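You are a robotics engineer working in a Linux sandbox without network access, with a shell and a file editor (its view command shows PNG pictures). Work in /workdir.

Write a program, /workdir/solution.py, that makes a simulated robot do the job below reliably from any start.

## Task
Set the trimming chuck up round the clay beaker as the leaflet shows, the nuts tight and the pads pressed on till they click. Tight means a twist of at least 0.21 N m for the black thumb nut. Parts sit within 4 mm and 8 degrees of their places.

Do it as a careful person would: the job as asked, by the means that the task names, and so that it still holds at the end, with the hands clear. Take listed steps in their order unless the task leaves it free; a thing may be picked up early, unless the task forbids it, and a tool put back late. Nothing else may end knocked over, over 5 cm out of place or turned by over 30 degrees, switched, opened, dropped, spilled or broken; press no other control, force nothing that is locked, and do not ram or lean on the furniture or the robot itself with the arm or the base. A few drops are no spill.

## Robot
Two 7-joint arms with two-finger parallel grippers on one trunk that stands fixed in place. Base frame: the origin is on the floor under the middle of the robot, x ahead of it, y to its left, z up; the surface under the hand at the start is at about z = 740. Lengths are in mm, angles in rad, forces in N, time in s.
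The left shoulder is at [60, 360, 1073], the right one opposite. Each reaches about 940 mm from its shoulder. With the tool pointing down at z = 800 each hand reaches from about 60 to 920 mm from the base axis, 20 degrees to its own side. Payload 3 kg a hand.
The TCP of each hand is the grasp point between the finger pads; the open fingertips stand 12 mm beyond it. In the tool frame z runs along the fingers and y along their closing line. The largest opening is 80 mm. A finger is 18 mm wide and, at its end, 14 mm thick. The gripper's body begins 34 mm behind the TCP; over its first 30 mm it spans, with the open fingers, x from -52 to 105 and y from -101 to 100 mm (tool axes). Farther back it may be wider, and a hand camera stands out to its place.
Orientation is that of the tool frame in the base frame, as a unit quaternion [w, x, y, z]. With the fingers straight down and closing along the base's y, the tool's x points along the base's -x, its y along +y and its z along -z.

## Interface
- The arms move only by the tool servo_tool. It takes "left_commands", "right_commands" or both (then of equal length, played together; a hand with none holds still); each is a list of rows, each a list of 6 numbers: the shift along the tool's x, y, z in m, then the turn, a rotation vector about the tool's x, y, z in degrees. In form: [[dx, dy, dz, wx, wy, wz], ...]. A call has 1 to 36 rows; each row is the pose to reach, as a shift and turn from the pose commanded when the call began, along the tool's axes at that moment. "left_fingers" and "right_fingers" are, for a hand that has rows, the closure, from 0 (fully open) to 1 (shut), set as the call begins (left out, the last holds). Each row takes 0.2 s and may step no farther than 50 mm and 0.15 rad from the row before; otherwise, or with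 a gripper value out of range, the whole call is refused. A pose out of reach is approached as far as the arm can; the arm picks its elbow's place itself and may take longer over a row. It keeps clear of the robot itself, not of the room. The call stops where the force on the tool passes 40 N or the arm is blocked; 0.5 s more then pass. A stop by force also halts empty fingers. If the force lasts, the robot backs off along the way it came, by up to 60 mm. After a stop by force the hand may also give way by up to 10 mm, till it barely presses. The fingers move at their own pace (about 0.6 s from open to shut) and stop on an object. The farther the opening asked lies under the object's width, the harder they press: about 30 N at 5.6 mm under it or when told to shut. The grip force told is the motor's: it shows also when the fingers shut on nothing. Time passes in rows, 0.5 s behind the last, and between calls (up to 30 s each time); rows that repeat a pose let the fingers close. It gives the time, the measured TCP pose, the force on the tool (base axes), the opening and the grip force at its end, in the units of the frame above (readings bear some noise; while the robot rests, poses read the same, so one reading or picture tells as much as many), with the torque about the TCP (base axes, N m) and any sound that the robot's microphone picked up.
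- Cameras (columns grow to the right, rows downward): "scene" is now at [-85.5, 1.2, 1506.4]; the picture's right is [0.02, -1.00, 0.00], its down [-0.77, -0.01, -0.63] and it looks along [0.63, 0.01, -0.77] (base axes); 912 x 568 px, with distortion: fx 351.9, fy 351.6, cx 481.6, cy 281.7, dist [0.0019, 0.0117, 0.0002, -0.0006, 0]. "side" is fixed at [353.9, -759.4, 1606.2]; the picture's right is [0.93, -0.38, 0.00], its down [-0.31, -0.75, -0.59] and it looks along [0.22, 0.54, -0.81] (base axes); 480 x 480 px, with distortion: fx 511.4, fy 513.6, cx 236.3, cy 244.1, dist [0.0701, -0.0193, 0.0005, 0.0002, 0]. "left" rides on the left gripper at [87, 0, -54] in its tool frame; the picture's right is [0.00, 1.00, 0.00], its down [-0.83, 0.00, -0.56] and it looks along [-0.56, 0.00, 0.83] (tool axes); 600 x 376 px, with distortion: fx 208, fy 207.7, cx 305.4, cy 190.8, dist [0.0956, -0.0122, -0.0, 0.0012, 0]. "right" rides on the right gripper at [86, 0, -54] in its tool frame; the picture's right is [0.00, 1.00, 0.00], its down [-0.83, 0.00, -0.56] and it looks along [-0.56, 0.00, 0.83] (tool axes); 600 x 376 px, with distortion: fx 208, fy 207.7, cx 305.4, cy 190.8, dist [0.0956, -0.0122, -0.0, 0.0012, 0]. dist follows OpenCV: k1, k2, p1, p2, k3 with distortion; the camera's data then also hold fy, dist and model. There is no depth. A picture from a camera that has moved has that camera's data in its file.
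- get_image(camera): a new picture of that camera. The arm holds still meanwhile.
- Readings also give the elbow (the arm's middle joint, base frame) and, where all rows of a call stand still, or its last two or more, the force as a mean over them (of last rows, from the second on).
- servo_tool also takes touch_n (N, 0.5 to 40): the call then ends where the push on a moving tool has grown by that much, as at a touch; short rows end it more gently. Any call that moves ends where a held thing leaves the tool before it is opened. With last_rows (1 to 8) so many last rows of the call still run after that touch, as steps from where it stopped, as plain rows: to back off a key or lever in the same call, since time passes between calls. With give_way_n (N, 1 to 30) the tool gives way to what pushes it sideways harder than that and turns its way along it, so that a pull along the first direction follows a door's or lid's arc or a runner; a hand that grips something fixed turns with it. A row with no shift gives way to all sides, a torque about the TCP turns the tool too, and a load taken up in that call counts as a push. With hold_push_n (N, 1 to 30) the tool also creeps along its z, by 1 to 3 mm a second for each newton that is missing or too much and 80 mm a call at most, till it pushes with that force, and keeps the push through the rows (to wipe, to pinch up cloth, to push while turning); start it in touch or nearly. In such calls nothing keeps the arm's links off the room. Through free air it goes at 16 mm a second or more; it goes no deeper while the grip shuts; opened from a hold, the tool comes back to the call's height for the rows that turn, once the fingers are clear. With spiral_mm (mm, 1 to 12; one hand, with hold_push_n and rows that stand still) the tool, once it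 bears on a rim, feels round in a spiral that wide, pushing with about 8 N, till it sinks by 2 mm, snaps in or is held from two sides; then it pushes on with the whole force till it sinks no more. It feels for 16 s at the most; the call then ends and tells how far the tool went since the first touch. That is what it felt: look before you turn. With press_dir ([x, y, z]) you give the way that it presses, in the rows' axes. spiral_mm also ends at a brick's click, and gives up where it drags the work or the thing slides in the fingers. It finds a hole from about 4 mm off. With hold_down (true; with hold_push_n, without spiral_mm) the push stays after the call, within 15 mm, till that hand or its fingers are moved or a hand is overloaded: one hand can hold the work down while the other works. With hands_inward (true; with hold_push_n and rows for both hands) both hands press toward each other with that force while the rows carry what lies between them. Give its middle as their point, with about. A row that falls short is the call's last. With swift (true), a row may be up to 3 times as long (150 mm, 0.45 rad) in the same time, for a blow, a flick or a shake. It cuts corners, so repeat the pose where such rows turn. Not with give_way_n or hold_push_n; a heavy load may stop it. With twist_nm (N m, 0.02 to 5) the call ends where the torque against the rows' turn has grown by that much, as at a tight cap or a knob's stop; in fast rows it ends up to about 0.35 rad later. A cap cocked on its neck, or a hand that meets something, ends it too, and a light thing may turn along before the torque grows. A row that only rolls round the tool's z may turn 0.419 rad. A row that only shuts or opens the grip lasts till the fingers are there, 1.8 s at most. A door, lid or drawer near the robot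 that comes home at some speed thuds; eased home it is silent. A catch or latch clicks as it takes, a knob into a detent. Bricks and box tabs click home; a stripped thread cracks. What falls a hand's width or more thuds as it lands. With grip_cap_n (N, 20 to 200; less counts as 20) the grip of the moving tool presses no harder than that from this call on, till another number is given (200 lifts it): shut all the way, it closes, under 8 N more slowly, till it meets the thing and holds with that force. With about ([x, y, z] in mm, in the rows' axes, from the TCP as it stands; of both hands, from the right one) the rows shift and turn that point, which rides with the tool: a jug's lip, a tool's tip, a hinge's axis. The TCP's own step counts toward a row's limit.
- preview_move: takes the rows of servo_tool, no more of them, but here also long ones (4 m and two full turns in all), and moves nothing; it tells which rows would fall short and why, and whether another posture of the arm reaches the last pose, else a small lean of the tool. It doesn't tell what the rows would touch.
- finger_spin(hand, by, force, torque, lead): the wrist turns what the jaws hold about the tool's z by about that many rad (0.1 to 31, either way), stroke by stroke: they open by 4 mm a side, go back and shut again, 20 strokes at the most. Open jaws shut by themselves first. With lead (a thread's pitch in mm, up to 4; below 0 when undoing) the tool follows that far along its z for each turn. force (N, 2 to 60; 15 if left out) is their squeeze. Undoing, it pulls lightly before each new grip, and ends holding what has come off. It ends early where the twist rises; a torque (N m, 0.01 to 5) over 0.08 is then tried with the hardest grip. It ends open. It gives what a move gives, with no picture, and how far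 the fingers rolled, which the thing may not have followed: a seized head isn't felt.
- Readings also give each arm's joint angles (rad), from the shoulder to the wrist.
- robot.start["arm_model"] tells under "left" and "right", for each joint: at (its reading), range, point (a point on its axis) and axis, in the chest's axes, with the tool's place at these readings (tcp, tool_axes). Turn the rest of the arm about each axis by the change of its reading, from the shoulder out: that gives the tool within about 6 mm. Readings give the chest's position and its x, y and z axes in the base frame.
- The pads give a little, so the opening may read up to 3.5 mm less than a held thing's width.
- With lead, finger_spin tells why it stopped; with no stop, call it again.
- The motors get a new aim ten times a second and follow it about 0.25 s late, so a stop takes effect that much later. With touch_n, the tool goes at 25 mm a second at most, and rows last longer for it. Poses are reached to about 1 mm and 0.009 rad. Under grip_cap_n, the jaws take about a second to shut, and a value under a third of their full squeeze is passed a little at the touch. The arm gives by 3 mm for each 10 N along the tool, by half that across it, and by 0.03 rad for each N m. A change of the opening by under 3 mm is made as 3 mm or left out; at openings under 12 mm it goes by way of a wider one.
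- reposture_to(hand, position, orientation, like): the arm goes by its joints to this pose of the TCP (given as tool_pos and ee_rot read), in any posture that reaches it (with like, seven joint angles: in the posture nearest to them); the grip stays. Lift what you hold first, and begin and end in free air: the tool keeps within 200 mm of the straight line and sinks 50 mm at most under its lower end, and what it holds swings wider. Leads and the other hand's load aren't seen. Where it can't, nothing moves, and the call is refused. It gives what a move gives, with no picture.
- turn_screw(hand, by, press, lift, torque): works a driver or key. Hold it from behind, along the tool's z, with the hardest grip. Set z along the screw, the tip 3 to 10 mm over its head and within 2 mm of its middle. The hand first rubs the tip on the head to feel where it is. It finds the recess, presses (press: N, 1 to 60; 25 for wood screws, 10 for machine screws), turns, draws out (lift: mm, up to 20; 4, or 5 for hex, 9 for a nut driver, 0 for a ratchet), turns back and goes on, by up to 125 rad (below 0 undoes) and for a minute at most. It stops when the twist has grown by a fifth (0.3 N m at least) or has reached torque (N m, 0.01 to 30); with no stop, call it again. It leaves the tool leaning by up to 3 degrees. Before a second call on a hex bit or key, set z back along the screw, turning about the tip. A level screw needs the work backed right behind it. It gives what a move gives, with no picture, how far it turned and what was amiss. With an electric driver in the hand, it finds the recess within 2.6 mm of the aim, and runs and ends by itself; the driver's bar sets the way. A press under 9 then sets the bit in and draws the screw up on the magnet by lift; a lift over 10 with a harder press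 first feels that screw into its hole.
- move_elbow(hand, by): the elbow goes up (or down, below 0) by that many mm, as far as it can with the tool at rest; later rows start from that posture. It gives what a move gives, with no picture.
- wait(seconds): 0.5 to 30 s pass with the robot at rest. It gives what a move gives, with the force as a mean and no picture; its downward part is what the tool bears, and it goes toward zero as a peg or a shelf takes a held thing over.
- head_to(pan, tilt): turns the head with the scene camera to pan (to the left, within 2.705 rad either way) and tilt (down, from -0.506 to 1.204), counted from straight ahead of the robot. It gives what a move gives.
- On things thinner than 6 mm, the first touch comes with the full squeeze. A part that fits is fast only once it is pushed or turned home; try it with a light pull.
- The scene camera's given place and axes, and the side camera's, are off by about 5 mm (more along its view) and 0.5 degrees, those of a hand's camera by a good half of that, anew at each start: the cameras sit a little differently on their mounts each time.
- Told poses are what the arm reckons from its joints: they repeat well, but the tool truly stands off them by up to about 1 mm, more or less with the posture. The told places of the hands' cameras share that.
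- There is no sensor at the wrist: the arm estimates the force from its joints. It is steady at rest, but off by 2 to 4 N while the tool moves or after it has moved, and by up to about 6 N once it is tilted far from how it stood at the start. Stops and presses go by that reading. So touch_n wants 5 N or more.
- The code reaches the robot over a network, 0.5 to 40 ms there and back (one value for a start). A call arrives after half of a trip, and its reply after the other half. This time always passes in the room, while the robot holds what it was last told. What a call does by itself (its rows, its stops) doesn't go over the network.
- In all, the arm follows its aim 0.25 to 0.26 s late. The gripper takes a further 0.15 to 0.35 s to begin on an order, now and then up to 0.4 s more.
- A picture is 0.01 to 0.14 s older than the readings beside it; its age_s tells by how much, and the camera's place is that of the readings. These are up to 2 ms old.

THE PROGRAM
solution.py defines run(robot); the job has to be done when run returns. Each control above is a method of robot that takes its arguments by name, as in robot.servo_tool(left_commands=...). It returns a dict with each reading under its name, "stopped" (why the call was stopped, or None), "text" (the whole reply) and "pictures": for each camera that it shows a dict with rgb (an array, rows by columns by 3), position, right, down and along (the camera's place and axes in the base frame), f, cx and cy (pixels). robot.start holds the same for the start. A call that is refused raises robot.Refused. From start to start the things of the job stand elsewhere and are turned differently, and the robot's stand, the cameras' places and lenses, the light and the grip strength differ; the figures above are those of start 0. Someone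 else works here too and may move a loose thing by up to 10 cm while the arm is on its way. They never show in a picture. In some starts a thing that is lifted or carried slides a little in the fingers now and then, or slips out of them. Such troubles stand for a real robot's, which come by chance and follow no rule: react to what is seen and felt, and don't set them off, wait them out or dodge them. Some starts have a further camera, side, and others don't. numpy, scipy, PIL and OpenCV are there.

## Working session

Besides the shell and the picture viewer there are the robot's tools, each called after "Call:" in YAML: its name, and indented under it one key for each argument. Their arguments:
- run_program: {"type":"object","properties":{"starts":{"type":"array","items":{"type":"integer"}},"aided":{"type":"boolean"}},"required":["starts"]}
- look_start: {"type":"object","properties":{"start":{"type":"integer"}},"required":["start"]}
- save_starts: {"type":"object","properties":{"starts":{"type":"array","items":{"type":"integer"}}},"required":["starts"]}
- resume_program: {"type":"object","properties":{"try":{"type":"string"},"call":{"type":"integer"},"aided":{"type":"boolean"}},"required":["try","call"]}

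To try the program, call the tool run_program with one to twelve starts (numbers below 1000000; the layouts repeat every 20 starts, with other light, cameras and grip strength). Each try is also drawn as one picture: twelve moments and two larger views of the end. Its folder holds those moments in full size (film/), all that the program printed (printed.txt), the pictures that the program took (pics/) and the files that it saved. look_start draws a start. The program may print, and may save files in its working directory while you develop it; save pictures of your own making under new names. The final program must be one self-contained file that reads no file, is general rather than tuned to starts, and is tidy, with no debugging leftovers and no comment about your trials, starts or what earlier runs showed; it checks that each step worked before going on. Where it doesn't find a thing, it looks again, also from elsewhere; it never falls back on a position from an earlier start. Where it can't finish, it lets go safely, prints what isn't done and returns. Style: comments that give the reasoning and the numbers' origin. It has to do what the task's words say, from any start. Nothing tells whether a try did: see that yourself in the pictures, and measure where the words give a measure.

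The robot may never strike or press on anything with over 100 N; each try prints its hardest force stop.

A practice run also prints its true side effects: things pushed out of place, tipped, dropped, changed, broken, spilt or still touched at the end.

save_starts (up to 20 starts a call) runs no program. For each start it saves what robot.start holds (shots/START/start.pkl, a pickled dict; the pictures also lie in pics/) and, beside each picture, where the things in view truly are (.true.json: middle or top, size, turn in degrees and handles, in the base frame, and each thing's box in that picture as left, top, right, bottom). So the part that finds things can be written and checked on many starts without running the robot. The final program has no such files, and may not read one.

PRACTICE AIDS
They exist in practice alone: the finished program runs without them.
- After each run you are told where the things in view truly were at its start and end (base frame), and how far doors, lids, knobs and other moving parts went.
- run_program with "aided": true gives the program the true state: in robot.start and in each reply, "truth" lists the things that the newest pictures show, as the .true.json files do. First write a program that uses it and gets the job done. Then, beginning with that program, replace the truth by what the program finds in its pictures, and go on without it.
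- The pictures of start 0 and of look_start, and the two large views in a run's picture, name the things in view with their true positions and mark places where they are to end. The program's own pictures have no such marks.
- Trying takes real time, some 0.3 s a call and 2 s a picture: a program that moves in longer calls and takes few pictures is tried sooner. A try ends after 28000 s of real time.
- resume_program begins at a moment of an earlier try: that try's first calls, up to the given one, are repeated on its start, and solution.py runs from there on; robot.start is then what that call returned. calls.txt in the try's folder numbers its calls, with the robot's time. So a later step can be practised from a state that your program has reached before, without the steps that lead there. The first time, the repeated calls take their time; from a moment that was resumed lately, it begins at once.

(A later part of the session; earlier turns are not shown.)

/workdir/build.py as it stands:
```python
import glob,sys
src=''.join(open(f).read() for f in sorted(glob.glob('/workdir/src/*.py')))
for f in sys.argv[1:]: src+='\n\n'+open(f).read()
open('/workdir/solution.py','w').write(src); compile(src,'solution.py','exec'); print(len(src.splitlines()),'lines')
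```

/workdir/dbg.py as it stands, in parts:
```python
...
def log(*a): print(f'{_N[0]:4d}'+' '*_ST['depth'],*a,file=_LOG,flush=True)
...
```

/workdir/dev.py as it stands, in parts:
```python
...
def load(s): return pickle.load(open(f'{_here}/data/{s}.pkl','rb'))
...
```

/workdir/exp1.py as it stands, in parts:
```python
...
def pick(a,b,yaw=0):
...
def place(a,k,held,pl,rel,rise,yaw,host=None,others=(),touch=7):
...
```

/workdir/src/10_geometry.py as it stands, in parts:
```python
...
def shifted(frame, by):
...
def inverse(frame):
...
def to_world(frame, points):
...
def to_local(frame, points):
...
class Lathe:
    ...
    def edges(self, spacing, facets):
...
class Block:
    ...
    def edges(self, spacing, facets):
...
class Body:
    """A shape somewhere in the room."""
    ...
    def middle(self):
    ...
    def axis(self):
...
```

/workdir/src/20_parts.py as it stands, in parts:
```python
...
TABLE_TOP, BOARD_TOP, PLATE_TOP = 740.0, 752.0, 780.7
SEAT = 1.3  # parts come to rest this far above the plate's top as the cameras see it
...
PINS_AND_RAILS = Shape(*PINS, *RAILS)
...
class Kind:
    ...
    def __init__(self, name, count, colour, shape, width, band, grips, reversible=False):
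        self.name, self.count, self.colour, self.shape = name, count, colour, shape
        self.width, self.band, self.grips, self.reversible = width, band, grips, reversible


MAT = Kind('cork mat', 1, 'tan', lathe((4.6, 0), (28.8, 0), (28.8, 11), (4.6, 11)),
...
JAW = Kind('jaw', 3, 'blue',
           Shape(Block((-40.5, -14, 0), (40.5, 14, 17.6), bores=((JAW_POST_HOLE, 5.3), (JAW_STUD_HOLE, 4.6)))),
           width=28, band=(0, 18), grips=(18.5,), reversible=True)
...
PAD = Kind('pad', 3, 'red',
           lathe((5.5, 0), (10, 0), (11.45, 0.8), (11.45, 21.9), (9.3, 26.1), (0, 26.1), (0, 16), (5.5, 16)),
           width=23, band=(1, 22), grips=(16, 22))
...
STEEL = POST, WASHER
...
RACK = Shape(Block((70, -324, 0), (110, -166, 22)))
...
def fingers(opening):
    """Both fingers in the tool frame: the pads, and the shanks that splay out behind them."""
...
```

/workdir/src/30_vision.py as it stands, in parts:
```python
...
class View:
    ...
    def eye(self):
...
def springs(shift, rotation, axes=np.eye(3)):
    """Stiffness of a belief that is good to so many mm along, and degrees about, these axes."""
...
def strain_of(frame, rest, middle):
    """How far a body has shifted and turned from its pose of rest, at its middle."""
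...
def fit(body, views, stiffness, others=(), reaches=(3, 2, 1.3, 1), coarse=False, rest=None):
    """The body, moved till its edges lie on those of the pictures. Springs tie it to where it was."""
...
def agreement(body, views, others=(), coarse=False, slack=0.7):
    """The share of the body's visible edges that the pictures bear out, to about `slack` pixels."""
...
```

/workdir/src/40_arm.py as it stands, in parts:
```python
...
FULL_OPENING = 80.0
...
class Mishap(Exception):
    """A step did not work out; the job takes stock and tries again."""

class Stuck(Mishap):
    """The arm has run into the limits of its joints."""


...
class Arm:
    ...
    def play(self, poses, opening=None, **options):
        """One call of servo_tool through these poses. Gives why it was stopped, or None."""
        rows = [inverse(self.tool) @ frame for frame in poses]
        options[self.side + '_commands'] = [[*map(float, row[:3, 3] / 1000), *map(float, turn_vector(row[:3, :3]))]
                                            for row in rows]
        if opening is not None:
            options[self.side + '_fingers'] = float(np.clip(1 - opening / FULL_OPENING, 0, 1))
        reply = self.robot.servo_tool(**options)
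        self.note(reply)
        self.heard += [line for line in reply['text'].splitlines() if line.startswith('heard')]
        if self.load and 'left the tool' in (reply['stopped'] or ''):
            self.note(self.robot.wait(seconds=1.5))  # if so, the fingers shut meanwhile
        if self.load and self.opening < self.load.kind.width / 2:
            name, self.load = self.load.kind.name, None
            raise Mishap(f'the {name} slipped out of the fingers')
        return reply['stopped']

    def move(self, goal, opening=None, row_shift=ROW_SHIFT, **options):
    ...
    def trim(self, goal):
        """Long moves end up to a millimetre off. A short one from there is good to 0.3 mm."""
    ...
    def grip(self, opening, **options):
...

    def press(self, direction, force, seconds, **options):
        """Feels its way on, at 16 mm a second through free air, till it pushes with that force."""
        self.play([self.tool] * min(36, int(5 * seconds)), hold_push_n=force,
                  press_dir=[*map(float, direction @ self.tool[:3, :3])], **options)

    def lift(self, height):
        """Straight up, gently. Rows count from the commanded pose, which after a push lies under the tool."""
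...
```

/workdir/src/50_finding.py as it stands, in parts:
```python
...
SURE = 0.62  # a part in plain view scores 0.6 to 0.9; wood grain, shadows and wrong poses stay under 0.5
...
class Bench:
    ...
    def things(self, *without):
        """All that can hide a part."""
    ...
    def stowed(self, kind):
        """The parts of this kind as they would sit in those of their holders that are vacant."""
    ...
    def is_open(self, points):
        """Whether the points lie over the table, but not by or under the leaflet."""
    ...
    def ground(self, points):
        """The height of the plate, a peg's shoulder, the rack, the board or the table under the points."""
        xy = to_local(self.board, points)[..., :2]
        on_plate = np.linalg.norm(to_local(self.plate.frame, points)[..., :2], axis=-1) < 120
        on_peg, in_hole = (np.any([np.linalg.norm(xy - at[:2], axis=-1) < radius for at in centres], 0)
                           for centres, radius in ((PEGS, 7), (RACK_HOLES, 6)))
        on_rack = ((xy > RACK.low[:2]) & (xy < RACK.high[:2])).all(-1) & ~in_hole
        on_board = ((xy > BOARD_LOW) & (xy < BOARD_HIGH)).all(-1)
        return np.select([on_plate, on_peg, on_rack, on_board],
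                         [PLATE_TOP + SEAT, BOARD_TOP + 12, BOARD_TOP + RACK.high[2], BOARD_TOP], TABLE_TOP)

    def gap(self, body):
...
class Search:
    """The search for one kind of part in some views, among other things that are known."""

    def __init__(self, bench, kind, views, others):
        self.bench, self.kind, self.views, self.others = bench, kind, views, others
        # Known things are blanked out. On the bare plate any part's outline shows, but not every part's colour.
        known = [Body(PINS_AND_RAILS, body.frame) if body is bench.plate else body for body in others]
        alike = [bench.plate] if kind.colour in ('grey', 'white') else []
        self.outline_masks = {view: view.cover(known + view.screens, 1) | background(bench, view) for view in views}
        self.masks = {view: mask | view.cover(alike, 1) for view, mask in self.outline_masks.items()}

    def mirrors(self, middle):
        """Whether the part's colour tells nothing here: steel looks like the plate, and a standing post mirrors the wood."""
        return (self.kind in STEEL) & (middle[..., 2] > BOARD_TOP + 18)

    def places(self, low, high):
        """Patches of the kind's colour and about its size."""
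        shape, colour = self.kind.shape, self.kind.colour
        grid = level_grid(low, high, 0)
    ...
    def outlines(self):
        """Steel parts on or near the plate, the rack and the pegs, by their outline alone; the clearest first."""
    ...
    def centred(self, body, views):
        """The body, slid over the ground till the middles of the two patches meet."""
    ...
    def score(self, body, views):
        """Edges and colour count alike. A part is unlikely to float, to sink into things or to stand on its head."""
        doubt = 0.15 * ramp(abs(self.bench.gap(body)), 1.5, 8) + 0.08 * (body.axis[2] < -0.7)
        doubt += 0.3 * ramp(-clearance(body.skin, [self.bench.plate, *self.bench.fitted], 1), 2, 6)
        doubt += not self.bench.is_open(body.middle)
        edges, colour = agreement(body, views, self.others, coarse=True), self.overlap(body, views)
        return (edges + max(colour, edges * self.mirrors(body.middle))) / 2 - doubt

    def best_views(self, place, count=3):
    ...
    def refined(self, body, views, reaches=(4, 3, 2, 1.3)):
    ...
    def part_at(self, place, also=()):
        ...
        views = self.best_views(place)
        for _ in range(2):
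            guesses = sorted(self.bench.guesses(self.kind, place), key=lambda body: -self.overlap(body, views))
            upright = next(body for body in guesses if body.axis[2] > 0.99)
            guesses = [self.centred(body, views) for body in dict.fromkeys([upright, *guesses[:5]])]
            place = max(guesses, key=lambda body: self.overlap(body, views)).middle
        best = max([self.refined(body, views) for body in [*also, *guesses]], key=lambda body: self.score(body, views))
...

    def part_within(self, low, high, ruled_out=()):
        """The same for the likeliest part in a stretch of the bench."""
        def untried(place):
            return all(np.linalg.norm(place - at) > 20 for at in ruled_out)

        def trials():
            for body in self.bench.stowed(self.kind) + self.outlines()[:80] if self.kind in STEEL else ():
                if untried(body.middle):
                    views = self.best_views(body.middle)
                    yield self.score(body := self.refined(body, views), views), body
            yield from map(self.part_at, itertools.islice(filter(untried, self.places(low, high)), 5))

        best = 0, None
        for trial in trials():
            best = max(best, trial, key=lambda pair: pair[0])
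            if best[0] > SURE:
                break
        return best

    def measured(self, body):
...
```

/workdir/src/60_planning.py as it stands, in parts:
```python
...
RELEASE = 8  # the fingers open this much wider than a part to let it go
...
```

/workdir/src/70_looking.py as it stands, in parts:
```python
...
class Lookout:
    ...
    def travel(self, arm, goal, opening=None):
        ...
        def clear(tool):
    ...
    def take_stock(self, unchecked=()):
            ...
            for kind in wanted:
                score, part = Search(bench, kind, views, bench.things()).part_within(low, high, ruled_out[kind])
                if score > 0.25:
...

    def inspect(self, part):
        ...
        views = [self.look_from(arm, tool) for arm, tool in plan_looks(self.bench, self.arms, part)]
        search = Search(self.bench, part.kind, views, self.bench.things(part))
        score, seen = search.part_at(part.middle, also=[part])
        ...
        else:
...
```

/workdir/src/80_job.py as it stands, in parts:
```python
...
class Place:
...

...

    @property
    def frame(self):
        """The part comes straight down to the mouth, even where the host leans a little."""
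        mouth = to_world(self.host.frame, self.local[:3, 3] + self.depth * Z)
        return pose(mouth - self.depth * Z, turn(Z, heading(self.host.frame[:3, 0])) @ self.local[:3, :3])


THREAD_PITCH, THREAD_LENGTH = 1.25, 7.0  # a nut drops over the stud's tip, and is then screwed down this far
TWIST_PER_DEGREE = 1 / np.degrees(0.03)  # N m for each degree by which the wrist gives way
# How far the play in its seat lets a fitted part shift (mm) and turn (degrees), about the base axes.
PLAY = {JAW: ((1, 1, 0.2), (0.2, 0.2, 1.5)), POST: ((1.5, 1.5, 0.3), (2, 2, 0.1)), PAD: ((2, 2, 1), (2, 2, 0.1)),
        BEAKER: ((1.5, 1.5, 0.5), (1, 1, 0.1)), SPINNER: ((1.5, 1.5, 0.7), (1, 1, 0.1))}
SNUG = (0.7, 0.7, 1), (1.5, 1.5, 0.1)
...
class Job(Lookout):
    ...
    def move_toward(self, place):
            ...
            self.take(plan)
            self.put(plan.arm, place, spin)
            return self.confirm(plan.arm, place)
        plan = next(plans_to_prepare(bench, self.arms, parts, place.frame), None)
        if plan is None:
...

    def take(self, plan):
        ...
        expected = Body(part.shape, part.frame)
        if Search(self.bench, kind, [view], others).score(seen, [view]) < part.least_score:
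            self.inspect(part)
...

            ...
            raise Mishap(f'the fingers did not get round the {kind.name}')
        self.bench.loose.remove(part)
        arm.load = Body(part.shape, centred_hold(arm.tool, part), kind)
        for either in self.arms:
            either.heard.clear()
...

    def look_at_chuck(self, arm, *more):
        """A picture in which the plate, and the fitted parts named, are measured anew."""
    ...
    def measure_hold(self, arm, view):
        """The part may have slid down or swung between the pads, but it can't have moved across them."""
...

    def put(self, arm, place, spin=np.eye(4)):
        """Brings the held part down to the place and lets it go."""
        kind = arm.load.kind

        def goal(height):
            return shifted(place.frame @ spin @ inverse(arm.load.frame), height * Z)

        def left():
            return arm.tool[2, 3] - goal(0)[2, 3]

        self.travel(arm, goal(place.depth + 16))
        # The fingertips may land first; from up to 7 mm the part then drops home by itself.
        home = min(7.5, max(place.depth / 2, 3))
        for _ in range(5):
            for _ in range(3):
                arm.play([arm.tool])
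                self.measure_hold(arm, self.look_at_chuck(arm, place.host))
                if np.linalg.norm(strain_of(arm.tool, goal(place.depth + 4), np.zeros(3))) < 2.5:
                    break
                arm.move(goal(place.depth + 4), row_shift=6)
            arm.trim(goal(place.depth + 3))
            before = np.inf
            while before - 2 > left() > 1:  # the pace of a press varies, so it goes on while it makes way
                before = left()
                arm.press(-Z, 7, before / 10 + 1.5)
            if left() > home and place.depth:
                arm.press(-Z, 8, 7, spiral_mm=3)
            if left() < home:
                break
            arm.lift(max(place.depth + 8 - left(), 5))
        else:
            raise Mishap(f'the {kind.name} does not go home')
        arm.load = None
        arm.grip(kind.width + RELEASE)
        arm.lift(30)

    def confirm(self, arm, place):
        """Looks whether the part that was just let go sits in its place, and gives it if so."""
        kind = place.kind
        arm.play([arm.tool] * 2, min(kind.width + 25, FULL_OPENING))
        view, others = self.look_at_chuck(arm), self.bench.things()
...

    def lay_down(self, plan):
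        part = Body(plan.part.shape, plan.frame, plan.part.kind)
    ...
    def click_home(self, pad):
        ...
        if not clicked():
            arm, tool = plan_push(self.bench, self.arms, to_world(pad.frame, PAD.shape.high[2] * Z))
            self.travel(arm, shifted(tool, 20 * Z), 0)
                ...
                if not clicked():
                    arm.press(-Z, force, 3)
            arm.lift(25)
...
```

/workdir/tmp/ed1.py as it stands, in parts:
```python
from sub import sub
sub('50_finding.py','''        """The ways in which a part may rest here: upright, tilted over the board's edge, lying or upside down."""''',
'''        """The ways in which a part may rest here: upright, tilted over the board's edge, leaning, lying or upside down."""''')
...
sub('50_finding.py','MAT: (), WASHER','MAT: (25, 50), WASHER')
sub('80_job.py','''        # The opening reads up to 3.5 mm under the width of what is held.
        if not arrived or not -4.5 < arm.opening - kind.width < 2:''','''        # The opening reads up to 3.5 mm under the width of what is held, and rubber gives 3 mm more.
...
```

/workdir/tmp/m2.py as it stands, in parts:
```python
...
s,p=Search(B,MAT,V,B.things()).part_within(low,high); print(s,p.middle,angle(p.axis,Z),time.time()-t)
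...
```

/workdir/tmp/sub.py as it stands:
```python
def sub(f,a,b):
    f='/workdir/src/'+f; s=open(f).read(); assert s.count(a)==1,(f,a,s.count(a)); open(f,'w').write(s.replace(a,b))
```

```bash
cd /workdir && cat > tmp/ed2.py <<'E'
from sub import sub
sub('10_geometry.py','''    @property
    def skin(self):
        return to_world(self.frame, self.shape.edges(coarse=True)[:, :3])
''','''    @property
    def skin(self):
        return to_world(self.frame, self.shape.edges(coarse=True)[:, :3])

    @property
    def top(self):
        """The middle of its upper face, if it stands upright."""
        return to_world(self.frame, self.shape.high[2] * Z)
''')
sub('80_job.py','to_world(pad.frame, PAD.shape.high[2] * Z)','pad.top')
sub('50_finding.py','''        """The height of the plate, a peg's shoulder, the rack, the board or the table under the points."""
        xy = to_local(self.board, points)[..., :2]
        on_plate = np.linalg.norm(to_local(self.plate.frame, points)[..., :2], axis=-1) < 120
''','''        """The height of a fitted part, the plate, a peg's shoulder, the rack, the board or the table under the points."""
        xy = to_local(self.board, points)[..., :2]
        on_plate = np.linalg.norm((points - self.plate.middle)[..., :2], axis=-1) < 120
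''')
sub('50_finding.py','''        return np.select([on_plate, on_peg, on_rack, on_board],
                         [PLATE_TOP + SEAT, BOARD_TOP + 12, BOARD_TOP + RACK.high[2], BOARD_TOP], TABLE_TOP)
''','''        heights = np.select([on_plate, on_peg, on_rack, on_board],
                            [PLATE_TOP + SEAT, BOARD_TOP + 12, BOARD_TOP + RACK.high[2], BOARD_TOP], TABLE_TOP)
        for body in self.fitted if on_plate.any() else ():
            across = (points - body.top)[..., :2] @ body.frame[:2, :2] / body.shape.high[:2]
            under = np.linalg.norm(across, np.inf if body.kind is JAW else 2, axis=-1) < 1
            heights = np.maximum(heights, under * body.top[2])
        return heights
''')
sub('50_finding.py','''    """The search for one kind of part in some views, among other things that are known."""

    def __init__(self, bench, kind, views, others):
        self.bench, self.kind, self.views, self.others = bench, kind, views, others
        # Known things are blanked out. On the bare plate any part's outline shows, but not every part's colour.
        known = [Body(PINS_AND_RAILS, body.frame) if body is bench.plate else body for body in others]
        alike = [bench.plate] if kind.colour in ('grey', 'white') else []
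''','''    """The search for one kind of part in some views, among other things that are known.

    Those are blanked out, except the bare plate and the fitted parts under the level, on which the part may lie.
    """

    def __init__(self, bench, kind, views, others, level):
        self.bench, self.kind, self.views, self.others = bench, kind, views, others
        beneath = [body for body in bench.fitted if body.top[2] < level and body.kind.shade != kind.shade]
        known = [Body(PINS_AND_RAILS, body.frame) if body is bench.plate else body for body in others if body not in beneath]
        alike = [bench.plate] if kind.colour in ('grey', 'white') else []
''')
sub('20_parts.py','''        self.width, self.band, self.grips, self.reversible = width, band, grips, reversible
''','''        self.width, self.band, self.grips, self.reversible = width, band, grips, reversible
        self.shade = 'grey' if colour in ('black', 'white') else colour  # what its colour may be taken for
''')
sub('50_finding.py','''            upright = next(body for body in guesses if body.axis[2] > 0.99)
            guesses = [self.centred(body, views) for body in dict.fromkeys([upright, *guesses[:5]])]
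''','''            standing = {body.axis[2] > 0: body for body in guesses[::-1] if abs(body.axis[2]) > 0.99}
            guesses = [self.centred(body, views) for body in dict.fromkeys([*standing.values(), *guesses[:5]])]
''')
sub('50_finding.py','''    def part_within(self, low, high, ruled_out=()):
        """The same for the likeliest part in a stretch of the bench."""
        def untried(place):
            return all(np.linalg.norm(place - at) > 20 for at in ruled_out)

        def trials():
            for body in self.bench.stowed(self.kind) + self.outlines()[:80] if self.kind in STEEL else ():
                if untried(body.middle):
                    views = self.best_views(body.middle)
                    yield self.score(body := self.refined(body, views), views), body
            yield from map(self.part_at, itertools.islice(filter(untried, self.places(low, high)), 5))

        best = 0, None
        for trial in trials():
            best = max(best, trial, key=lambda pair: pair[0])
            if best[0] > SURE:
                break
        return best
''','''    def trials(self, low, high, ruled_out):
        """The same for each likely place in a stretch of the bench."""
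        def untried(place):
            return all(np.linalg.norm(place - at) > 20 for at in ruled_out)

        for body in self.bench.stowed(self.kind) + self.outlines()[:80] if self.kind in STEEL else ():
            if untried(body.middle):
                views = self.best_views(body.middle)
                yield self.score(body := self.refined(body, views), views), body
        yield from map(self.part_at, itertools.islice(filter(untried, self.places(low, high)), 5))
''')
s=open('/workdir/src/50_finding.py').read()
s+='''

def likeliest_part(bench, kind, views, low, high, ruled_out=()):
    """How well the likeliest part of this kind fits that isn't known yet, and that part. It may lie on the chuck."""
    best = 0, None
    for level in (0, np.inf) if bench.fitted else (0,):
        for trial in Search(bench, kind, views, bench.things(), level).trials(low, high, ruled_out):
            best = max(best, trial, key=lambda pair: pair[0])
            if best[0] > SURE:
                return best
    return best
'''
open('/workdir/src/50_finding.py','w').write(s)
sub('70_looking.py','Search(bench, kind, views, bench.things()).part_within(low, high, ruled_out[kind])','likeliest_part(bench, kind, views, low, high, ruled_out[kind])')
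sub('70_looking.py','Search(self.bench, part.kind, views, self.bench.things(part))','Search(self.bench, part.kind, views, self.bench.things(part), part.middle[2])')
sub('80_job.py','Search(self.bench, kind, [view], others)','Search(self.bench, kind, [view], others, part.middle[2])')
sub('50_finding.py','''        """Edges and colour count alike. A part is unlikely to float, to sink into things or to stand on its head."""
''','''        """Edges and colour count alike.

        A part is unlikely to float, to stand on its head, to sink into things, or to be where the fingers found nothing.
        """
''')
sub('50_finding.py','''        doubt += not self.bench.is_open(body.middle)
''','''        doubt += 0.04 * sum(np.linalg.norm(pick[:3, 3] - body.middle) < 40 for pick in self.bench.failed_picks)
        doubt += not self.bench.is_open(body.middle)
''')
sub('80_job.py','''        self.bench.loose.remove(part)
        arm.load = Body(''','''        self.bench.loose.remove(part)
        self.bench.failed_picks.clear()
        arm.load = Body(''')
sub('40_arm.py','''class Stuck(Mishap):''','''class Slipped(Mishap):
    """The held part has left the fingers."""


class Stuck(Mishap):''')
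sub('40_arm.py',"raise Mishap(f'the {name} slipped","raise Slipped(f'the {name} slipped")
s=open('/workdir/src/80_job.py').read()
a=s.index('    def put(self, arm, place'); b=s.index('    def lay_down')
s=s[:a]+'''    def put(self, arm, place, spin=np.eye(4)):
        """Brings the held part down to the place and lets it go. Gives whether it stayed in the fingers that long."""
        def goal(height):
            return shifted(place.frame @ spin @ inverse(arm.load.frame), height * Z)

        over = goal(place.depth + 16)
        try:
            self.travel(arm, over)
            self.lower(arm, place, goal)
        except Slipped:
            if np.linalg.norm((arm.tool - over)[:2, 3]) > 8:  # else it may well have dropped home
                raise
        kept, arm.load = arm.load is not None, None
        arm.grip(place.kind.width + RELEASE)
        arm.lift(30)
        return kept

    def lower(self, arm, place, goal):
        """Aims by the hand's camera and feels the part home. `goal` gives the tool's pose for a height over the place."""
        def left():
            return arm.tool[2, 3] - goal(0)[2, 3]

        # The fingertips may land first; from up to 7 mm the part then drops home by itself.
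        home = min(7.5, max(place.depth / 2, 3))
        for _ in range(5):
            for _ in range(3):
                arm.play([arm.tool])
                self.measure_hold(arm, self.look_at_chuck(arm, place.host))
                if np.linalg.norm(strain_of(arm.tool, goal(place.depth + 4), np.zeros(3))) < 2.5:
                    break
                arm.move(goal(place.depth + 4), row_shift=6)
            arm.trim(goal(place.depth + 3))
            before = np.inf
            while before - 2 > left() > 1:  # a press varies in pace and drifts aside, so it is renewed while it makes way
                before = left()
                arm.press(goal(before), 7, before / 10 + 1.5)
            if left() > home and place.depth:
                arm.press(arm.tool, 8, 7, spiral_mm=3)
            if left() < home:
                return
            arm.lift(max(place.depth + 8 - left(), 5))
        raise Mishap(f'the {place.kind.name} does not go home')

    def confirm(self, arm, place, likely):
        """Looks whether the part that has just left the fingers sits in its place, and gives it if so."""
        kind = place.kind
        arm.play([arm.tool] * 2, min(kind.width + 25, FULL_OPENING))
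        view, others = self.look_at_chuck(arm), self.bench.things()
        stiffness = springs(*PLAY.get(kind, SNUG))
        bodies = [fit(Body(kind.shape, shifted(place.frame, height * Z), kind), [view], stiffness, others)
                  for height in np.arange(0, place.depth + 4, 3.5)]
        scores = [agreement(body, [view], others) - 0.08 * (index > 0) for index, body in enumerate(bodies)]
        part = bodies[np.argmax(scores)]
        if max(scores) < (0.3 if likely else 0.4):  # a part gives 0.45 or more, a vacant place about 0.2
            raise Mishap(f'the {kind.name} is not to be seen in its place')
        if part.frame[2, 3] > place.frame[2, 3] + 3:
            self.bench.loose.append(part)
            raise Mishap(f'the {kind.name} is stuck on the way')
        self.bench.fitted.append(part)
        return part

'''+s[b:]
open('/workdir/src/80_job.py','w').write(s)
sub('80_job.py','''            self.put(plan.arm, place, spin)
            return self.confirm(plan.arm, place)
''','''            return self.confirm(plan.arm, place, likely=self.put(plan.arm, place, spin))
''')
sub('80_job.py','arm.press(-Z, force, 3)','arm.press(arm.tool, force, 3)')
sub('40_arm.py','''    def press(self, direction, force, seconds, **options):
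        """Feels its way on, at 16 mm a second through free air, till it pushes with that force."""
        self.play([self.tool] * min(36, int(5 * seconds)), hold_push_n=force,
                  press_dir=[*map(float, direction @ self.tool[:3, :3])], **options)
''','''    def press(self, start, force, seconds, **options):
        """Feels its way down from a pose close by, at 16 mm a second through free air, till it pushes with that force."""
        self.play([start] * min(36, int(5 * seconds)), hold_push_n=force,
                  press_dir=[*map(float, -self.tool[2, :3])], **options)
''')
E
./py tmp/ed2.py && grep -n "part_within\|Search(" t_find.py tmp/*.py | head -20; cat t_find.py
```

```text
t_find.py:19:            se=Search(B,k,S,B.things()); c=[]
tmp/d3.py:10:        S=Search(B,k,vs,oth)
tmp/d3.py:14:        T=Search(B,k,S1,oth); tv=T.best_views(c); b2=T.refined(b,tv,(2,1.3))
tmp/d4.py:8:            S=Search(B,k,S1,B.things()); L=S.outlines(); t=time.time()
tmp/d5.py:6:    B=bench_of(V[ss[0]]); S1=[view_of(V[n]) for n in ss]; S=Search(B,POST,S1,B.things())
tmp/d6.py:12:            sc,p=Search(B,k,S1,B.things()).part_within(low,high)
tmp/d6.py:18:                    S=Search(B,k,[view_of(V[n]) for n in ns],B.things()); s3,q=S.part_at(p.middle,also=[p]); q=S.measured(q); x=f'close {s3:.2f} {(q.middle-c).round(1)} t{angle(q.axis,Z):.0f}'
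tmp/d7.py:7:    S=Search(B,k,S1,B.things())
tmp/d9.py:3:V,C,s1,s2=cases('023_start23'); B=bench_of(V[s1[0]]); vs=[view_of(V[n]) for n in C[3][4]]; S=Search(B,POST,vs,B.things()); ims=[]
tmp/ed2.py:59:sub('50_finding.py','''    def part_within(self, low, high, ruled_out=()):
tmp/ed2.py:95:        for trial in Search(bench, kind, views, bench.things(), level).trials(low, high, ruled_out):
tmp/ed2.py:102:sub('70_looking.py','Search(bench, kind, views, bench.things()).part_within(low, high, ruled_out[kind])','likeliest_part(bench, kind, views, low, high, ruled_out[kind])')
tmp/ed2.py:103:sub('70_looking.py','Search(self.bench, part.kind, views, self.bench.things(part))','Search(self.bench, part.kind, views, self.bench.things(part), part.middle[2])')
tmp/ed2.py:104:sub('80_job.py','Search(self.bench, kind, [view], others)','Search(self.bench, kind, [view], others, part.middle[2])')
tmp/h3.py:5:    S=Search(B,POST,[view_of(V[k]) for k in K if a<k<=b],B.things()); t=time.time()
tmp/h3.py:6:    sc,p=S.part_within(B.board[:2, 3] + (-225, -520), B.board[:2, 3] + (200, 560)); print(f'{time.time()-t:.0f}s {sc:.2f}',p.middle-c,p.axis)
tmp/h3.py:9:    vs=[view_of(V[k]) for k in K if a<k<=b]; S=Search(B,POST,vs,B.things()); sc,p=S.part_at(p0.middle,[p0]); p=S.measured(p); print(f'{sc:.2f}',p.middle-c,p.axis)
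tmp/m2.py:6:s,p=Search(B,MAT,V,B.things()).part_within(low,high); print(s,p.middle,angle(p.axis,Z),time.time()-t)
tmp/m2.py:9:    V=[view_of(E[n]) for n in ns]; S=Search(B,MAT,V,B.things())
tmp/solution_keep.py:1010:    def part_within(self, low, high, ruled_out=()):
from dev import *
WORD={MAT:'mat',CONE:'cone',JAW:'jaw',WASHER:'washer',NUT:'nut',POST:'post',PAD:'pad',BEAKER:'beaker',SPINNER:'spinner'}
def scene_of(s):
    V=[]
    for h in('left','right'):
        d,vs=views(s,h); w=white_of([v for v in vs if v.tag=='plate'][0],Body(PLATE,MO[s,h][1]))
        for v in vs: v.white=w
        V+=vs
    B=Bench(Body(PLATE,MO[s,'left'][1])); v=View([e for e in d['log'] if e['cam']=='scene'][0]['pic'])
    _,p=find_plate([v],B.board[:2,3]-40,B.board[:2,3]+40); v.frame=shifted(v.frame,B.plate.frame[:3,3]-p.frame[:3,3]); v.white=white_of(v,B.plate); B.note_bystanders(v)
    return d,B,V
if __name__=='__main__':
  for s in map(int,sys.argv[1:]):
    d,B,V=scene_of(s); S=[v for v in V if v.tag in('survey','plate')]; t0=time.time(); o=''
    B.loose=[Body(POST.shape,B.board@pose(p),POST) for p in RACK_HOLES]+[Body(WASHER.shape,B.board@pose(p)@pose(12*Z),WASHER) for p in PEGS]
    for k in(JAW,PAD,SPINNER,CONE,MAT,BEAKER,NUT):
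        o+=' '+WORD[k][:3]+' '
        for i in range(k.count):
            se=Search(B,k,S,B.things()); c=[]
            for p in itertools.islice((p for p in se.places(B.board[:2,3]+(-240,-500),B.board[:2,3]+(190,560)) if min(b.distance(p[None])[0] for b in B.bystanders)>0),4):
                c.append(se.part_at(p))
                if c[-1][0]>0.6: break
            x,b=max(c,key=lambda x:x[0]); B.loose.append(b); o+=f'{100*x:.0f}'+'*'*(len(c)-1)+','
    for t in d['truth'][1:]:
        bs=[b for b in B.loose if t['name'].endswith(WORD[b.kind])]
        if not bs: o+=' MISS '+t['name']; continue
        b=min(bs,key=lambda b:np.linalg.norm(b.middle-t['centre'])); e=np.linalg.norm(b.middle-t['centre']); tl=angle(b.axis,Z)
        ye=abs((heading(b.frame[:3,0])-t['yaw']+180)%360-180) if b.kind is JAW else 0
        if e>2.5 or abs(tl-t['tilt'])>6 or ye>5: o+=f" !{WORD[b.kind]} e{e:.0f} tilt {tl:.0f}/{t['tilt']} y{ye:.0f}"
    print(s,f'{time.time()-t0:.0f}s',o,[(WORD[b.kind],round(angle(b.axis,Z))) for b in B.loose if b.kind in(NUT,PAD) and angle(b.axis,Z)>8],flush=True)
    pickle.dump([(WORD[b.kind],b.frame) for b in B.loose],open(f'data/found{s}.pkl','wb'))
```

```bash
cd /workdir && cat > tmp/ed3.py <<'E'
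from sub import sub
sub('80_job.py','''        self.bench.failed_picks.clear()
''','')
E
./py tmp/ed3.py; cat > slip.py <<'E'

# ---- development only: lets parts go at random points of their way, to practise the recovery
_P=0.3
def _put(self,arm,place,spin=np.eye(4),f=Job.put):
    rng=_ST.setdefault('rng',np.random.default_rng(int(abs(self.robot.start['left_tool_pos'][0])*10)+int(self.robot.start['pictures']['left']['rgb'].sum())))
    _ST['slip']=None
    if rng.random()<_P and not _ST.get('just'):
        _ST['slip']=dict(at=(place.frame@spin@inverse(arm.load.frame))[:2,3],d=rng.choice([3,rng.uniform(10,100),rng.uniform(10,100),rng.uniform(100,400)]),late=rng.random()<.5)
    _ST['just']=bool(_ST['slip'])
    try: return f(self,arm,place,spin)
    finally: _ST['slip']=None
Job.put=_put
def _play(self,poses,opening=None,f=Arm.play,**o):
    s=_ST.get('slip')
    if self.load and s:
        idx=[i for i,p in enumerate(poses) if np.linalg.norm(p[:2,3]-s['at'])<s['d']]
        if idx and s['d']==3 and s['late']: s['late']=False
        elif idx:
            k=len(poses)-1 if s['d']==3 or idx[0]==0 else max(idx[0]-2,0)
            if k: f(self,poses[:k])
            kind=self.load.kind; self.load=None; log('INJECT',kind.name,f"d{s['d']:.0f}",self.tool[:3,3])
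            f(self,poses[k:k+4],kind.width+8); self.robot.wait(seconds=1.0); f(self,[self.tool],0); raise Slipped('injected '+kind.name)
    return f(self,poses,opening,**o)
Arm.play=_play
E
./py build.py dbg.py slip.py; sed -i 's/^s,p=Search.*part_within(low,high)/s,p=likeliest_part(B,MAT,V,low,high)/; s/S=Search(B,MAT,V,B.things())/S=Search(B,MAT,V,B.things(),800)/' tmp/m2.py; ./py tmp/m2.py
```

```text
2055 lines
0.810245066119356 [661.36  94.78 804.63] 42.45002184388799 0.912010908126831
0.810982090149809 [661.08  94.94 804.56] 44.11531043651904 -1.4343536177034366 1.489701509475708
0.825885395019972 [650.21  94.82 802.43] 36.33403287405038 -1.0490480336388828 2.0456440448760986
0.8206555847904469 [650.08  94.88 802.44] 36.55577981330179 -1.122999289447307 2.6052238941192627
(np.float64(3.1401695825367693), 'left', np.float64(17.898664816354948)) 6.6669921875
```

Call:
run_program:
  starts: [103,108,101]
  aided: true

```text
start 103: the program ran to its end; ended at 2937 s after 1813 calls; force stops 3, the hardest at 43 N; side effects: none; picture: runs/025_start103/film.png
truly, at the start (base frame, mm): chuck plate middle [665.0, 25.0, 789.0], turned -90.0 degrees; chuck jaw middle [791.0, 237.0, 761.0], turned 84.0 degrees; nylon washer middle [680.0, -145.0, 766.0], turned -90.0 degrees; steel chuck post middle [755.0, -165.0, 787.0], turned -90.0 degrees; chuck jaw middle [737.0, 274.0, 761.0], turned 97.0 degrees; nylon washer middle [680.0, -195.0, 766.0], turned -90.0 degrees; steel chuck post middle [755.0, -220.0, 787.0], turned -90.0 degrees; chuck jaw middle [665.0, 428.0, 749.0], turned -2.0 degrees; nylon washer middle [680.0, -245.0, 766.0], turned -90.0 degrees; steel chuck post middle [755.0, -275.0, 787.0], turned -90.0 degrees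; cork mat middle [474.0, 215.0, 755.0], turned 0.0 degrees; wooden centring cone middle [516.0, 302.0, 771.0], turned 123.0 degrees; upturned clay beaker middle [504.0, 380.0, 796.0], turned 177.0 degrees; brass trimming spinner middle [520.0, 110.0, 762.0], turned -90.0 degrees; black thumb nut middle [515.0, 53.0, 760.0], turned 3.0 degrees; rubber pad middle [506.0, -103.0, 765.0], turned 14.0 degrees
truly, at the end (base frame, mm): chuck plate middle [665.0, 25.0, 789.0], turned -90.0 degrees; chuck jaw middle [630.0, -36.0, 791.0], turned -120.0 degrees; nylon washer middle [759.0, 25.0, 802.0], turned -74.0 degrees; steel chuck post middle [708.0, 25.0, 817.0], turned -80.0 degrees; chuck jaw middle [737.0, 26.0, 791.0], turned 0.0 degrees; nylon washer middle [618.0, 107.0, 802.0], turned -62.0 degrees; steel chuck post middle [644.0, -12.0, 817.0], turned -14.0 degrees; chuck jaw middle [629.0, 87.0, 791.0], turned 119.0 degrees; nylon washer middle [618.0, -57.0, 802.0], turned -60.0 degrees; steel chuck post middle [643.0, 62.0, 817.0], turned -74.0 degrees; cork mat middle [666.0, 25.0, 788.0], turned -39.0 degrees; wooden centring cone middle [665.0, 25.0, 813.0], turned 124.0 degrees; upturned clay beaker middle [521.0, -215.0, 796.0], turned 177.0 degrees; brass trimming spinner middle [520.0, 187.0, 762.0], turned -92.0 degrees; black thumb nut middle [759.0, 25.0, 812.0], turned -5.0 degrees; rubber pad middle [711.0, -52.0, 793.0], turned 76.0 degrees
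Trying again: injected cone.
Trying again: the washer is not to be seen in its place.
Trying again: the thumb nut is not to be seen in its place.
Trying again: the thumb nut is not to be seen in its place.
Trying again: the pad is not to be seen in its place.
Trying again: stopped in row 1 (right hand): the force on the tool passed its limit at 43 N (the readings are from after the stop); the commanded pose is now the measured one.
Trying again: injected pad.
Trying again: the pad does not go home.
Trying again: stopped in row 1 (right hand): the force on the tool passed its limit at 42 N (the readings are from after the stop); the commanded pose is now the measured one.
Trying again: injected pad.
Trying again: the pad is not to be seen in its place.
Not finished: a step has failed ten times. Fitted so far: {'cork mat': 1, 'cone': 1, 'jaw': 3, 'washer': 3, 'thumb nut': 3, 'post': 3}.
calls [1813, 261] cpu 309

start 108: the program ran to its end; ended at 2135 s after 1290 calls; force stops 0; side effects: chuck pad on the floor; picture: runs/025_start108/film.png
truly, at the start (base frame, mm): chuck plate middle [615.0, 75.0, 789.0], turned -90.0 degrees; chuck jaw middle [741.0, 439.0, 761.0], turned -153.0 degrees; nylon washer middle [630.0, -95.0, 766.0], turned -90.0 degrees; steel chuck post middle [705.0, -115.0, 787.0], turned -90.0 degrees; chuck jaw middle [442.0, 360.0, 761.0], turned -18.0 degrees; nylon washer middle [630.0, -145.0, 766.0], turned -90.0 degrees; steel chuck post middle [705.0, -170.0, 787.0], turned -90.0 degrees; chuck jaw middle [640.0, 445.0, 761.0], turned -64.0 degrees; nylon washer middle [630.0, -195.0, 766.0], turned -90.0 degrees; steel chuck post middle [705.0, -225.0, 787.0], turned -90.0 degrees; cork mat middle [713.0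, 256.0, 758.0], turned -163.0 degrees; wooden centring cone middle [557.0, 305.0, 771.0], turned 79.0 degrees; upturned clay beaker middle [473.0, 520.0, 769.0], turned -1.0 degrees; brass trimming spinner middle [470.0, 160.0, 762.0], turned -90.0 degrees; black thumb nut middle [534.0, -116.0, 760.0], turned 58.0 degrees; rubber pad middle [481.0, -124.0, 765.0], turned -107.0 degrees
truly, at the end (base frame, mm): chuck plate middle [615.0, 76.0, 789.0], turned -91.0 degrees; chuck jaw middle [580.0, 139.0, 791.0], turned 119.0 degrees; nylon washer middle [709.0, 75.0, 802.0], turned -91.0 degrees; steel chuck post middle [594.0, 113.0, 817.0], turned -90.0 degrees; chuck jaw middle [579.0, 15.0, 791.0], turned -120.0 degrees; nylon washer middle [567.0, -5.0, 802.0], turned -46.0 degrees; steel chuck post middle [658.0, 75.0, 817.0], turned -90.0 degrees; chuck jaw middle [687.0, 74.0, 791.0], turned -1.0 degrees; nylon washer middle [570.0, 158.0, 802.0], turned -151.0 degrees; steel chuck post middle [594.0, 40.0, 817.0], turned -89.0 degrees; cork mat middle [615.0, 75.0, 788.0], turned -145.0 degrees; wooden centring cone middle [616.0, 76.0, 813.0], turned 82.0 degrees; upturned clay beaker middle [473.0, 520.0, 769.0], turned -1.0 degrees; brass trimming spinner middle [470.0, 160.0, 762.0], turned -90.0 degrees; black thumb nut middle [709.0, 75.0, 812.0], turned 54.0 degrees; rubber pad middle [594.0, 113.0, 849.0], turned -110.0 degrees
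Trying again: the thumb nut is not to be seen in its place.
Trying again: injected post.
Trying again: injected pad.
Not finished: no pad is to be found. Fitted so far: {'cork mat': 1, 'cone': 1, 'jaw': 3, 'washer': 3, 'thumb nut': 3, 'post': 3, 'pad': 2}.
calls [1290, 199] cpu 206

start 101: the program ran to its end; ended at 997 s after 568 calls; force stops 0; side effects: none; picture: runs/025_start101/film.png
truly, at the start (base frame, mm): chuck plate middle [715.0, 25.0, 789.0], turned -90.0 degrees; chuck jaw middle [808.0, 222.0, 761.0], turned 66.0 degrees; nylon washer middle [730.0, -145.0, 766.0], turned -90.0 degrees; steel chuck post middle [805.0, -165.0, 787.0], turned -90.0 degrees; chuck jaw middle [676.0, 271.0, 761.0], turned 44.0 degrees; nylon washer middle [730.0, -195.0, 766.0], turned -90.0 degrees; steel chuck post middle [805.0, -220.0, 787.0], turned -90.0 degrees; chuck jaw middle [730.0, 403.0, 759.0], turned 32.0 degrees; nylon washer middle [730.0, -245.0, 766.0], turned -90.0 degrees; steel chuck post middle [805.0, -275.0, 787.0], turned -90.0 degrees; cork mat middle [585.0, 205.0, 758.0], turned -90.0 degrees; wooden centring cone middle [543.0, 307.0, 771.0], turned -45.0 degrees; upturned clay beaker middle [633.0, 386.0, 796.0], turned -32.0 degrees; brass trimming spinner middle [567.0, 91.0, 762.0], turned 8.0 degrees; black thumb nut middle [655.0, -145.0, 760.0], turned 90.0 degrees; rubber pad middle [569.0, -91.0, 765.0], turned -167.0 degrees
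truly, at the end (base frame, mm): chuck plate middle [715.0, 25.0, 789.0], turned -90.0 degrees; chuck jaw middle [705.0, 129.0, 798.0], turned 89.0 degrees; nylon washer middle [730.0, -145.0, 766.0], turned -90.0 degrees; steel chuck post middle [805.0, -165.0, 787.0], turned -90.0 degrees; chuck jaw middle [787.0, 26.0, 791.0], turned 0.0 degrees; nylon washer middle [730.0, -195.0, 766.0], turned -90.0 degrees; steel chuck post middle [805.0, -220.0, 787.0], turned -90.0 degrees; chuck jaw middle [679.0, 88.0, 791.0], turned 121.0 degrees; nylon washer middle [730.0, -245.0, 766.0], turned -90.0 degrees; steel chuck post middle [805.0, -275.0, 787.0], turned -90.0 degrees; cork mat middle [716.0, 25.0, 788.0], turned -104.0 degrees; wooden centring cone middle [716.0, 26.0, 813.0], turned -54.0 degrees; upturned clay beaker middle [771.0, 330.0, 781.0], turned -34.0 degrees; brass trimming spinner middle [567.0, 91.0, 762.0], turned 8.0 degrees; black thumb nut middle [655.0, -145.0, 760.0], turned 90.0 degrees; rubber pad middle [569.0, -91.0, 765.0], turned -167.0 degrees
Trying again: the jaw is not to be seen in its place.
Not finished: the jaw can not be gripped where it lies. Fitted so far: {'cork mat': 1, 'cone': 1, 'jaw': 2}.
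calls [568, 119] cpu 221
```

```bash
cd /workdir; ls runs/025_start10*; for s in 101 108 103; do echo == $s; grep "INJECT\|!!\|> lay_down\|heard: th" runs/025_start$s/log.txt | awk '!s[$1 $2]++' | cut -c1-170; done
```

```text
runs/025_start101:
calls.txt
film
film.png
log.txt
pics
printed.txt
solution.py
views.pkl
views80.pkl

runs/025_start103:
calls.txt
film
film.png
log.txt
pics
printed.txt
solution.py
views.pkl
views160.pkl
views240.pkl
views80.pkl

runs/025_start108:
calls.txt
film
film.png
log.txt
pics
printed.txt
solution.py
views.pkl
views160.pkl
views80.pkl
== 101
 227 > lay_down left beaker at [633.1 386.7 795.9] cost 0.4 lean 0 b 0 open 69.5 to [810.1 345.4 752. ]
 332   INJECT jaw d3 [701.9  91.  887.2]
 339   !! Mishap('the jaw is not to be seen in its place') 0.36@782 0.37@786 0.32@789 0.31@793 0.36@796 0.36@800
 372  > lay_down left beaker at [811.2 345.  796. ] cost 0.3 lean 0 b 0 open 69.5 to [570.1 225.4 752. ]
 400  > lay_down left jaw at [729.9 403.7 758.5] cost 0.8 lean 0 b 18 open 40 to [570.1 342.7 762.1]
 431  > lay_down left beaker at [570.2 225.  796.1] cost 0.3 lean 0 b 0 open 69.5 to [730.1 265.4 752. ]
 433    INJECT beaker d3 [698.7 258.2 947.5]
 434    . servo l 1 t723 [729.7 265.6 948.4] F [-1.8 -1.5 -0.3] Tz-0.18 w66.1 y-104.70 {'left_fingers': 0.18} ['heard: thud']
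 453  > lay_down left jaw at [573.2 343.5 760.8] cost 0.9 lean 15 b 15 open 34 to [570.1 225.4 752. ]
 481  > lay_down left jaw at [569.9 223.6 760.7] cost 0.9 lean 15 b 15 open 34 to [570.1 225.4 752. ]
 565  !! Unfinished('the jaw can not be gripped where it lies')
== 108
 279   INJECT jaw d3 [579.3 137.2 869.1]
 401   INJECT thumb nut d23 [634.1  -7.2 883.3]
 402   . servo l 3 t638 [710.7  74.7 884.3] F [ 0.3 -1.   0.1] Tz0.08 w37.4 y-42.45 {'left_fingers': 0.54} ['heard: thud']
 408   !! Mishap('the thumb nut is not to be seen in its place') 0.18@811 0.15@814 0.15@818 0.17@822 0.15@825 0.11@829
 874   INJECT post d366 [ 705.4 -224.9  903.7]
 877   !! Slipped('injected post')
1054   INJECT pad d59 [561.5 -48.7 911.2]
1055   . servo r 4 t1786 [583.9   7.  912.3] F [ 1.1 -0.6  0.7] Tz0.01 w31.0 y-266.32 {'right_fingers': 0.61} ['heard: thud, thud']
1057   !! Slipped('injected pad')
1280  !! Unfinished('no pad is to be found')
== 103
 198 > lay_down left beaker at [503.4 379.2 796. ] cost 1.4 lean 0 b 0 open 69.5 to [ 520.5 -214.7  752. ]
 257   INJECT cone d94 [571.4 197.3 883.8]
 258   . servo l 4 t409 [645.8  60.9 884.5] F [-1.4  3.   1.2] Tz-0.15 w53.1 y-14.02 {'left_fingers': 0.34} ['heard: thud']
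 260   !! Slipped('injected cone')
 411   INJECT washer d71 [ 705.6 -122.2  882.6]
 412   . servo r 4 t673 [757.7  23.3 880.9] F [-1.3 -0.4  2.2] Tz-0.02 w32.8 y-180.48 {'right_fingers': 0.6} ['heard: thud']
 418   !! Mishap('the washer is not to be seen in its place') 0.10@800 0.12@803 0.07@807 0.16@811 0.22@814 0.28@817
 539   INJECT thumb nut d48 [620.8  42.1 883.5]
 546   !! Mishap('the thumb nut is not to be seen in its place') 0.21@811 0.19@815 0.18@818 0.14@821 0.14@825 0.14@829
 775   INJECT thumb nut d3 [615.3 -95.5 882.2]
 776   . servo r 1 t1264 [617.7 -54.5 882.7] F [-0.3  0.5  0.2] Tz0.02 w36.9 y-255.78 {'right_fingers': 0.54} ['heard: thud']
 782   !! Mishap('the thumb nut is not to be seen in its place') 0.13@811 0.08@814 0.08@818 0.08@821 0.05@825 0.06@828
1023   INJECT thumb nut d3 [617.5 105.2 863.8]
1298   INJECT pad d3 [708.4  24.8 891.2]
1305   !! Mishap('the pad is not to be seen in its place') 0.23@837 0.33@841 0.37@844 0.26@847 0.18@851 0.21@854
1427   !! Mishap('stopped in row 1 (right hand): the force on the tool passed its limit at 43 N (the readings are from after the stop); the commanded pose is now the meas
1427 > lay_down right pad at [711.2  26.2 875.1] cost 1.2 lean 6 b 6 open 22.3 to [569.8  25.3 782. ]
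1429   INJECT pad d47 [636.3  26.5 906.5]
1432   !! Slipped('injected pad')
1534   !! Mishap('the pad does not go home')
1534 > lay_down left pad at [711.2  25.6 873.8] cost 1.0 lean 4 b 4 open 22.0 to [520.5 -94.7 752. ]
1576   !! Mishap('stopped in row 1 (right hand): the force on the tool passed its limit at 42 N (the readings are from after the stop); the commanded pose is now the meas
1576 > lay_down right pad at [712.4  25.  874. ] cost 0.8 lean 4 b 4 open 22.9 to [520.5 -94.7 752. ]
1577   INJECT pad d329 [712.3  24.5 891. ]
1580   !! Slipped('injected pad')
1622  > lay_down left spinner at [519.7 109.1 761.8] cost 1.3 lean 0 b 0 open 40 to [520.5 185.3 752. ]
1651  > lay_down left pad at [555.6  19.7 793.1] cost 2.1 lean 11 b 80 open 35 to [583.   24.1 793.5]
1694   INJECT pad d3 [713.7  33.4 898.5]
1701   !! Mishap('the pad is not to be seen in its place') 0.34@837 0.24@841 0.24@844 0.18@847 0.28@851 0.40@855
1785  > lay_down right pad at [756.6 -13.7 792.9] cost 2.5 lean 12 b 100 open 29 to [557.1  18.4 793.5]
```

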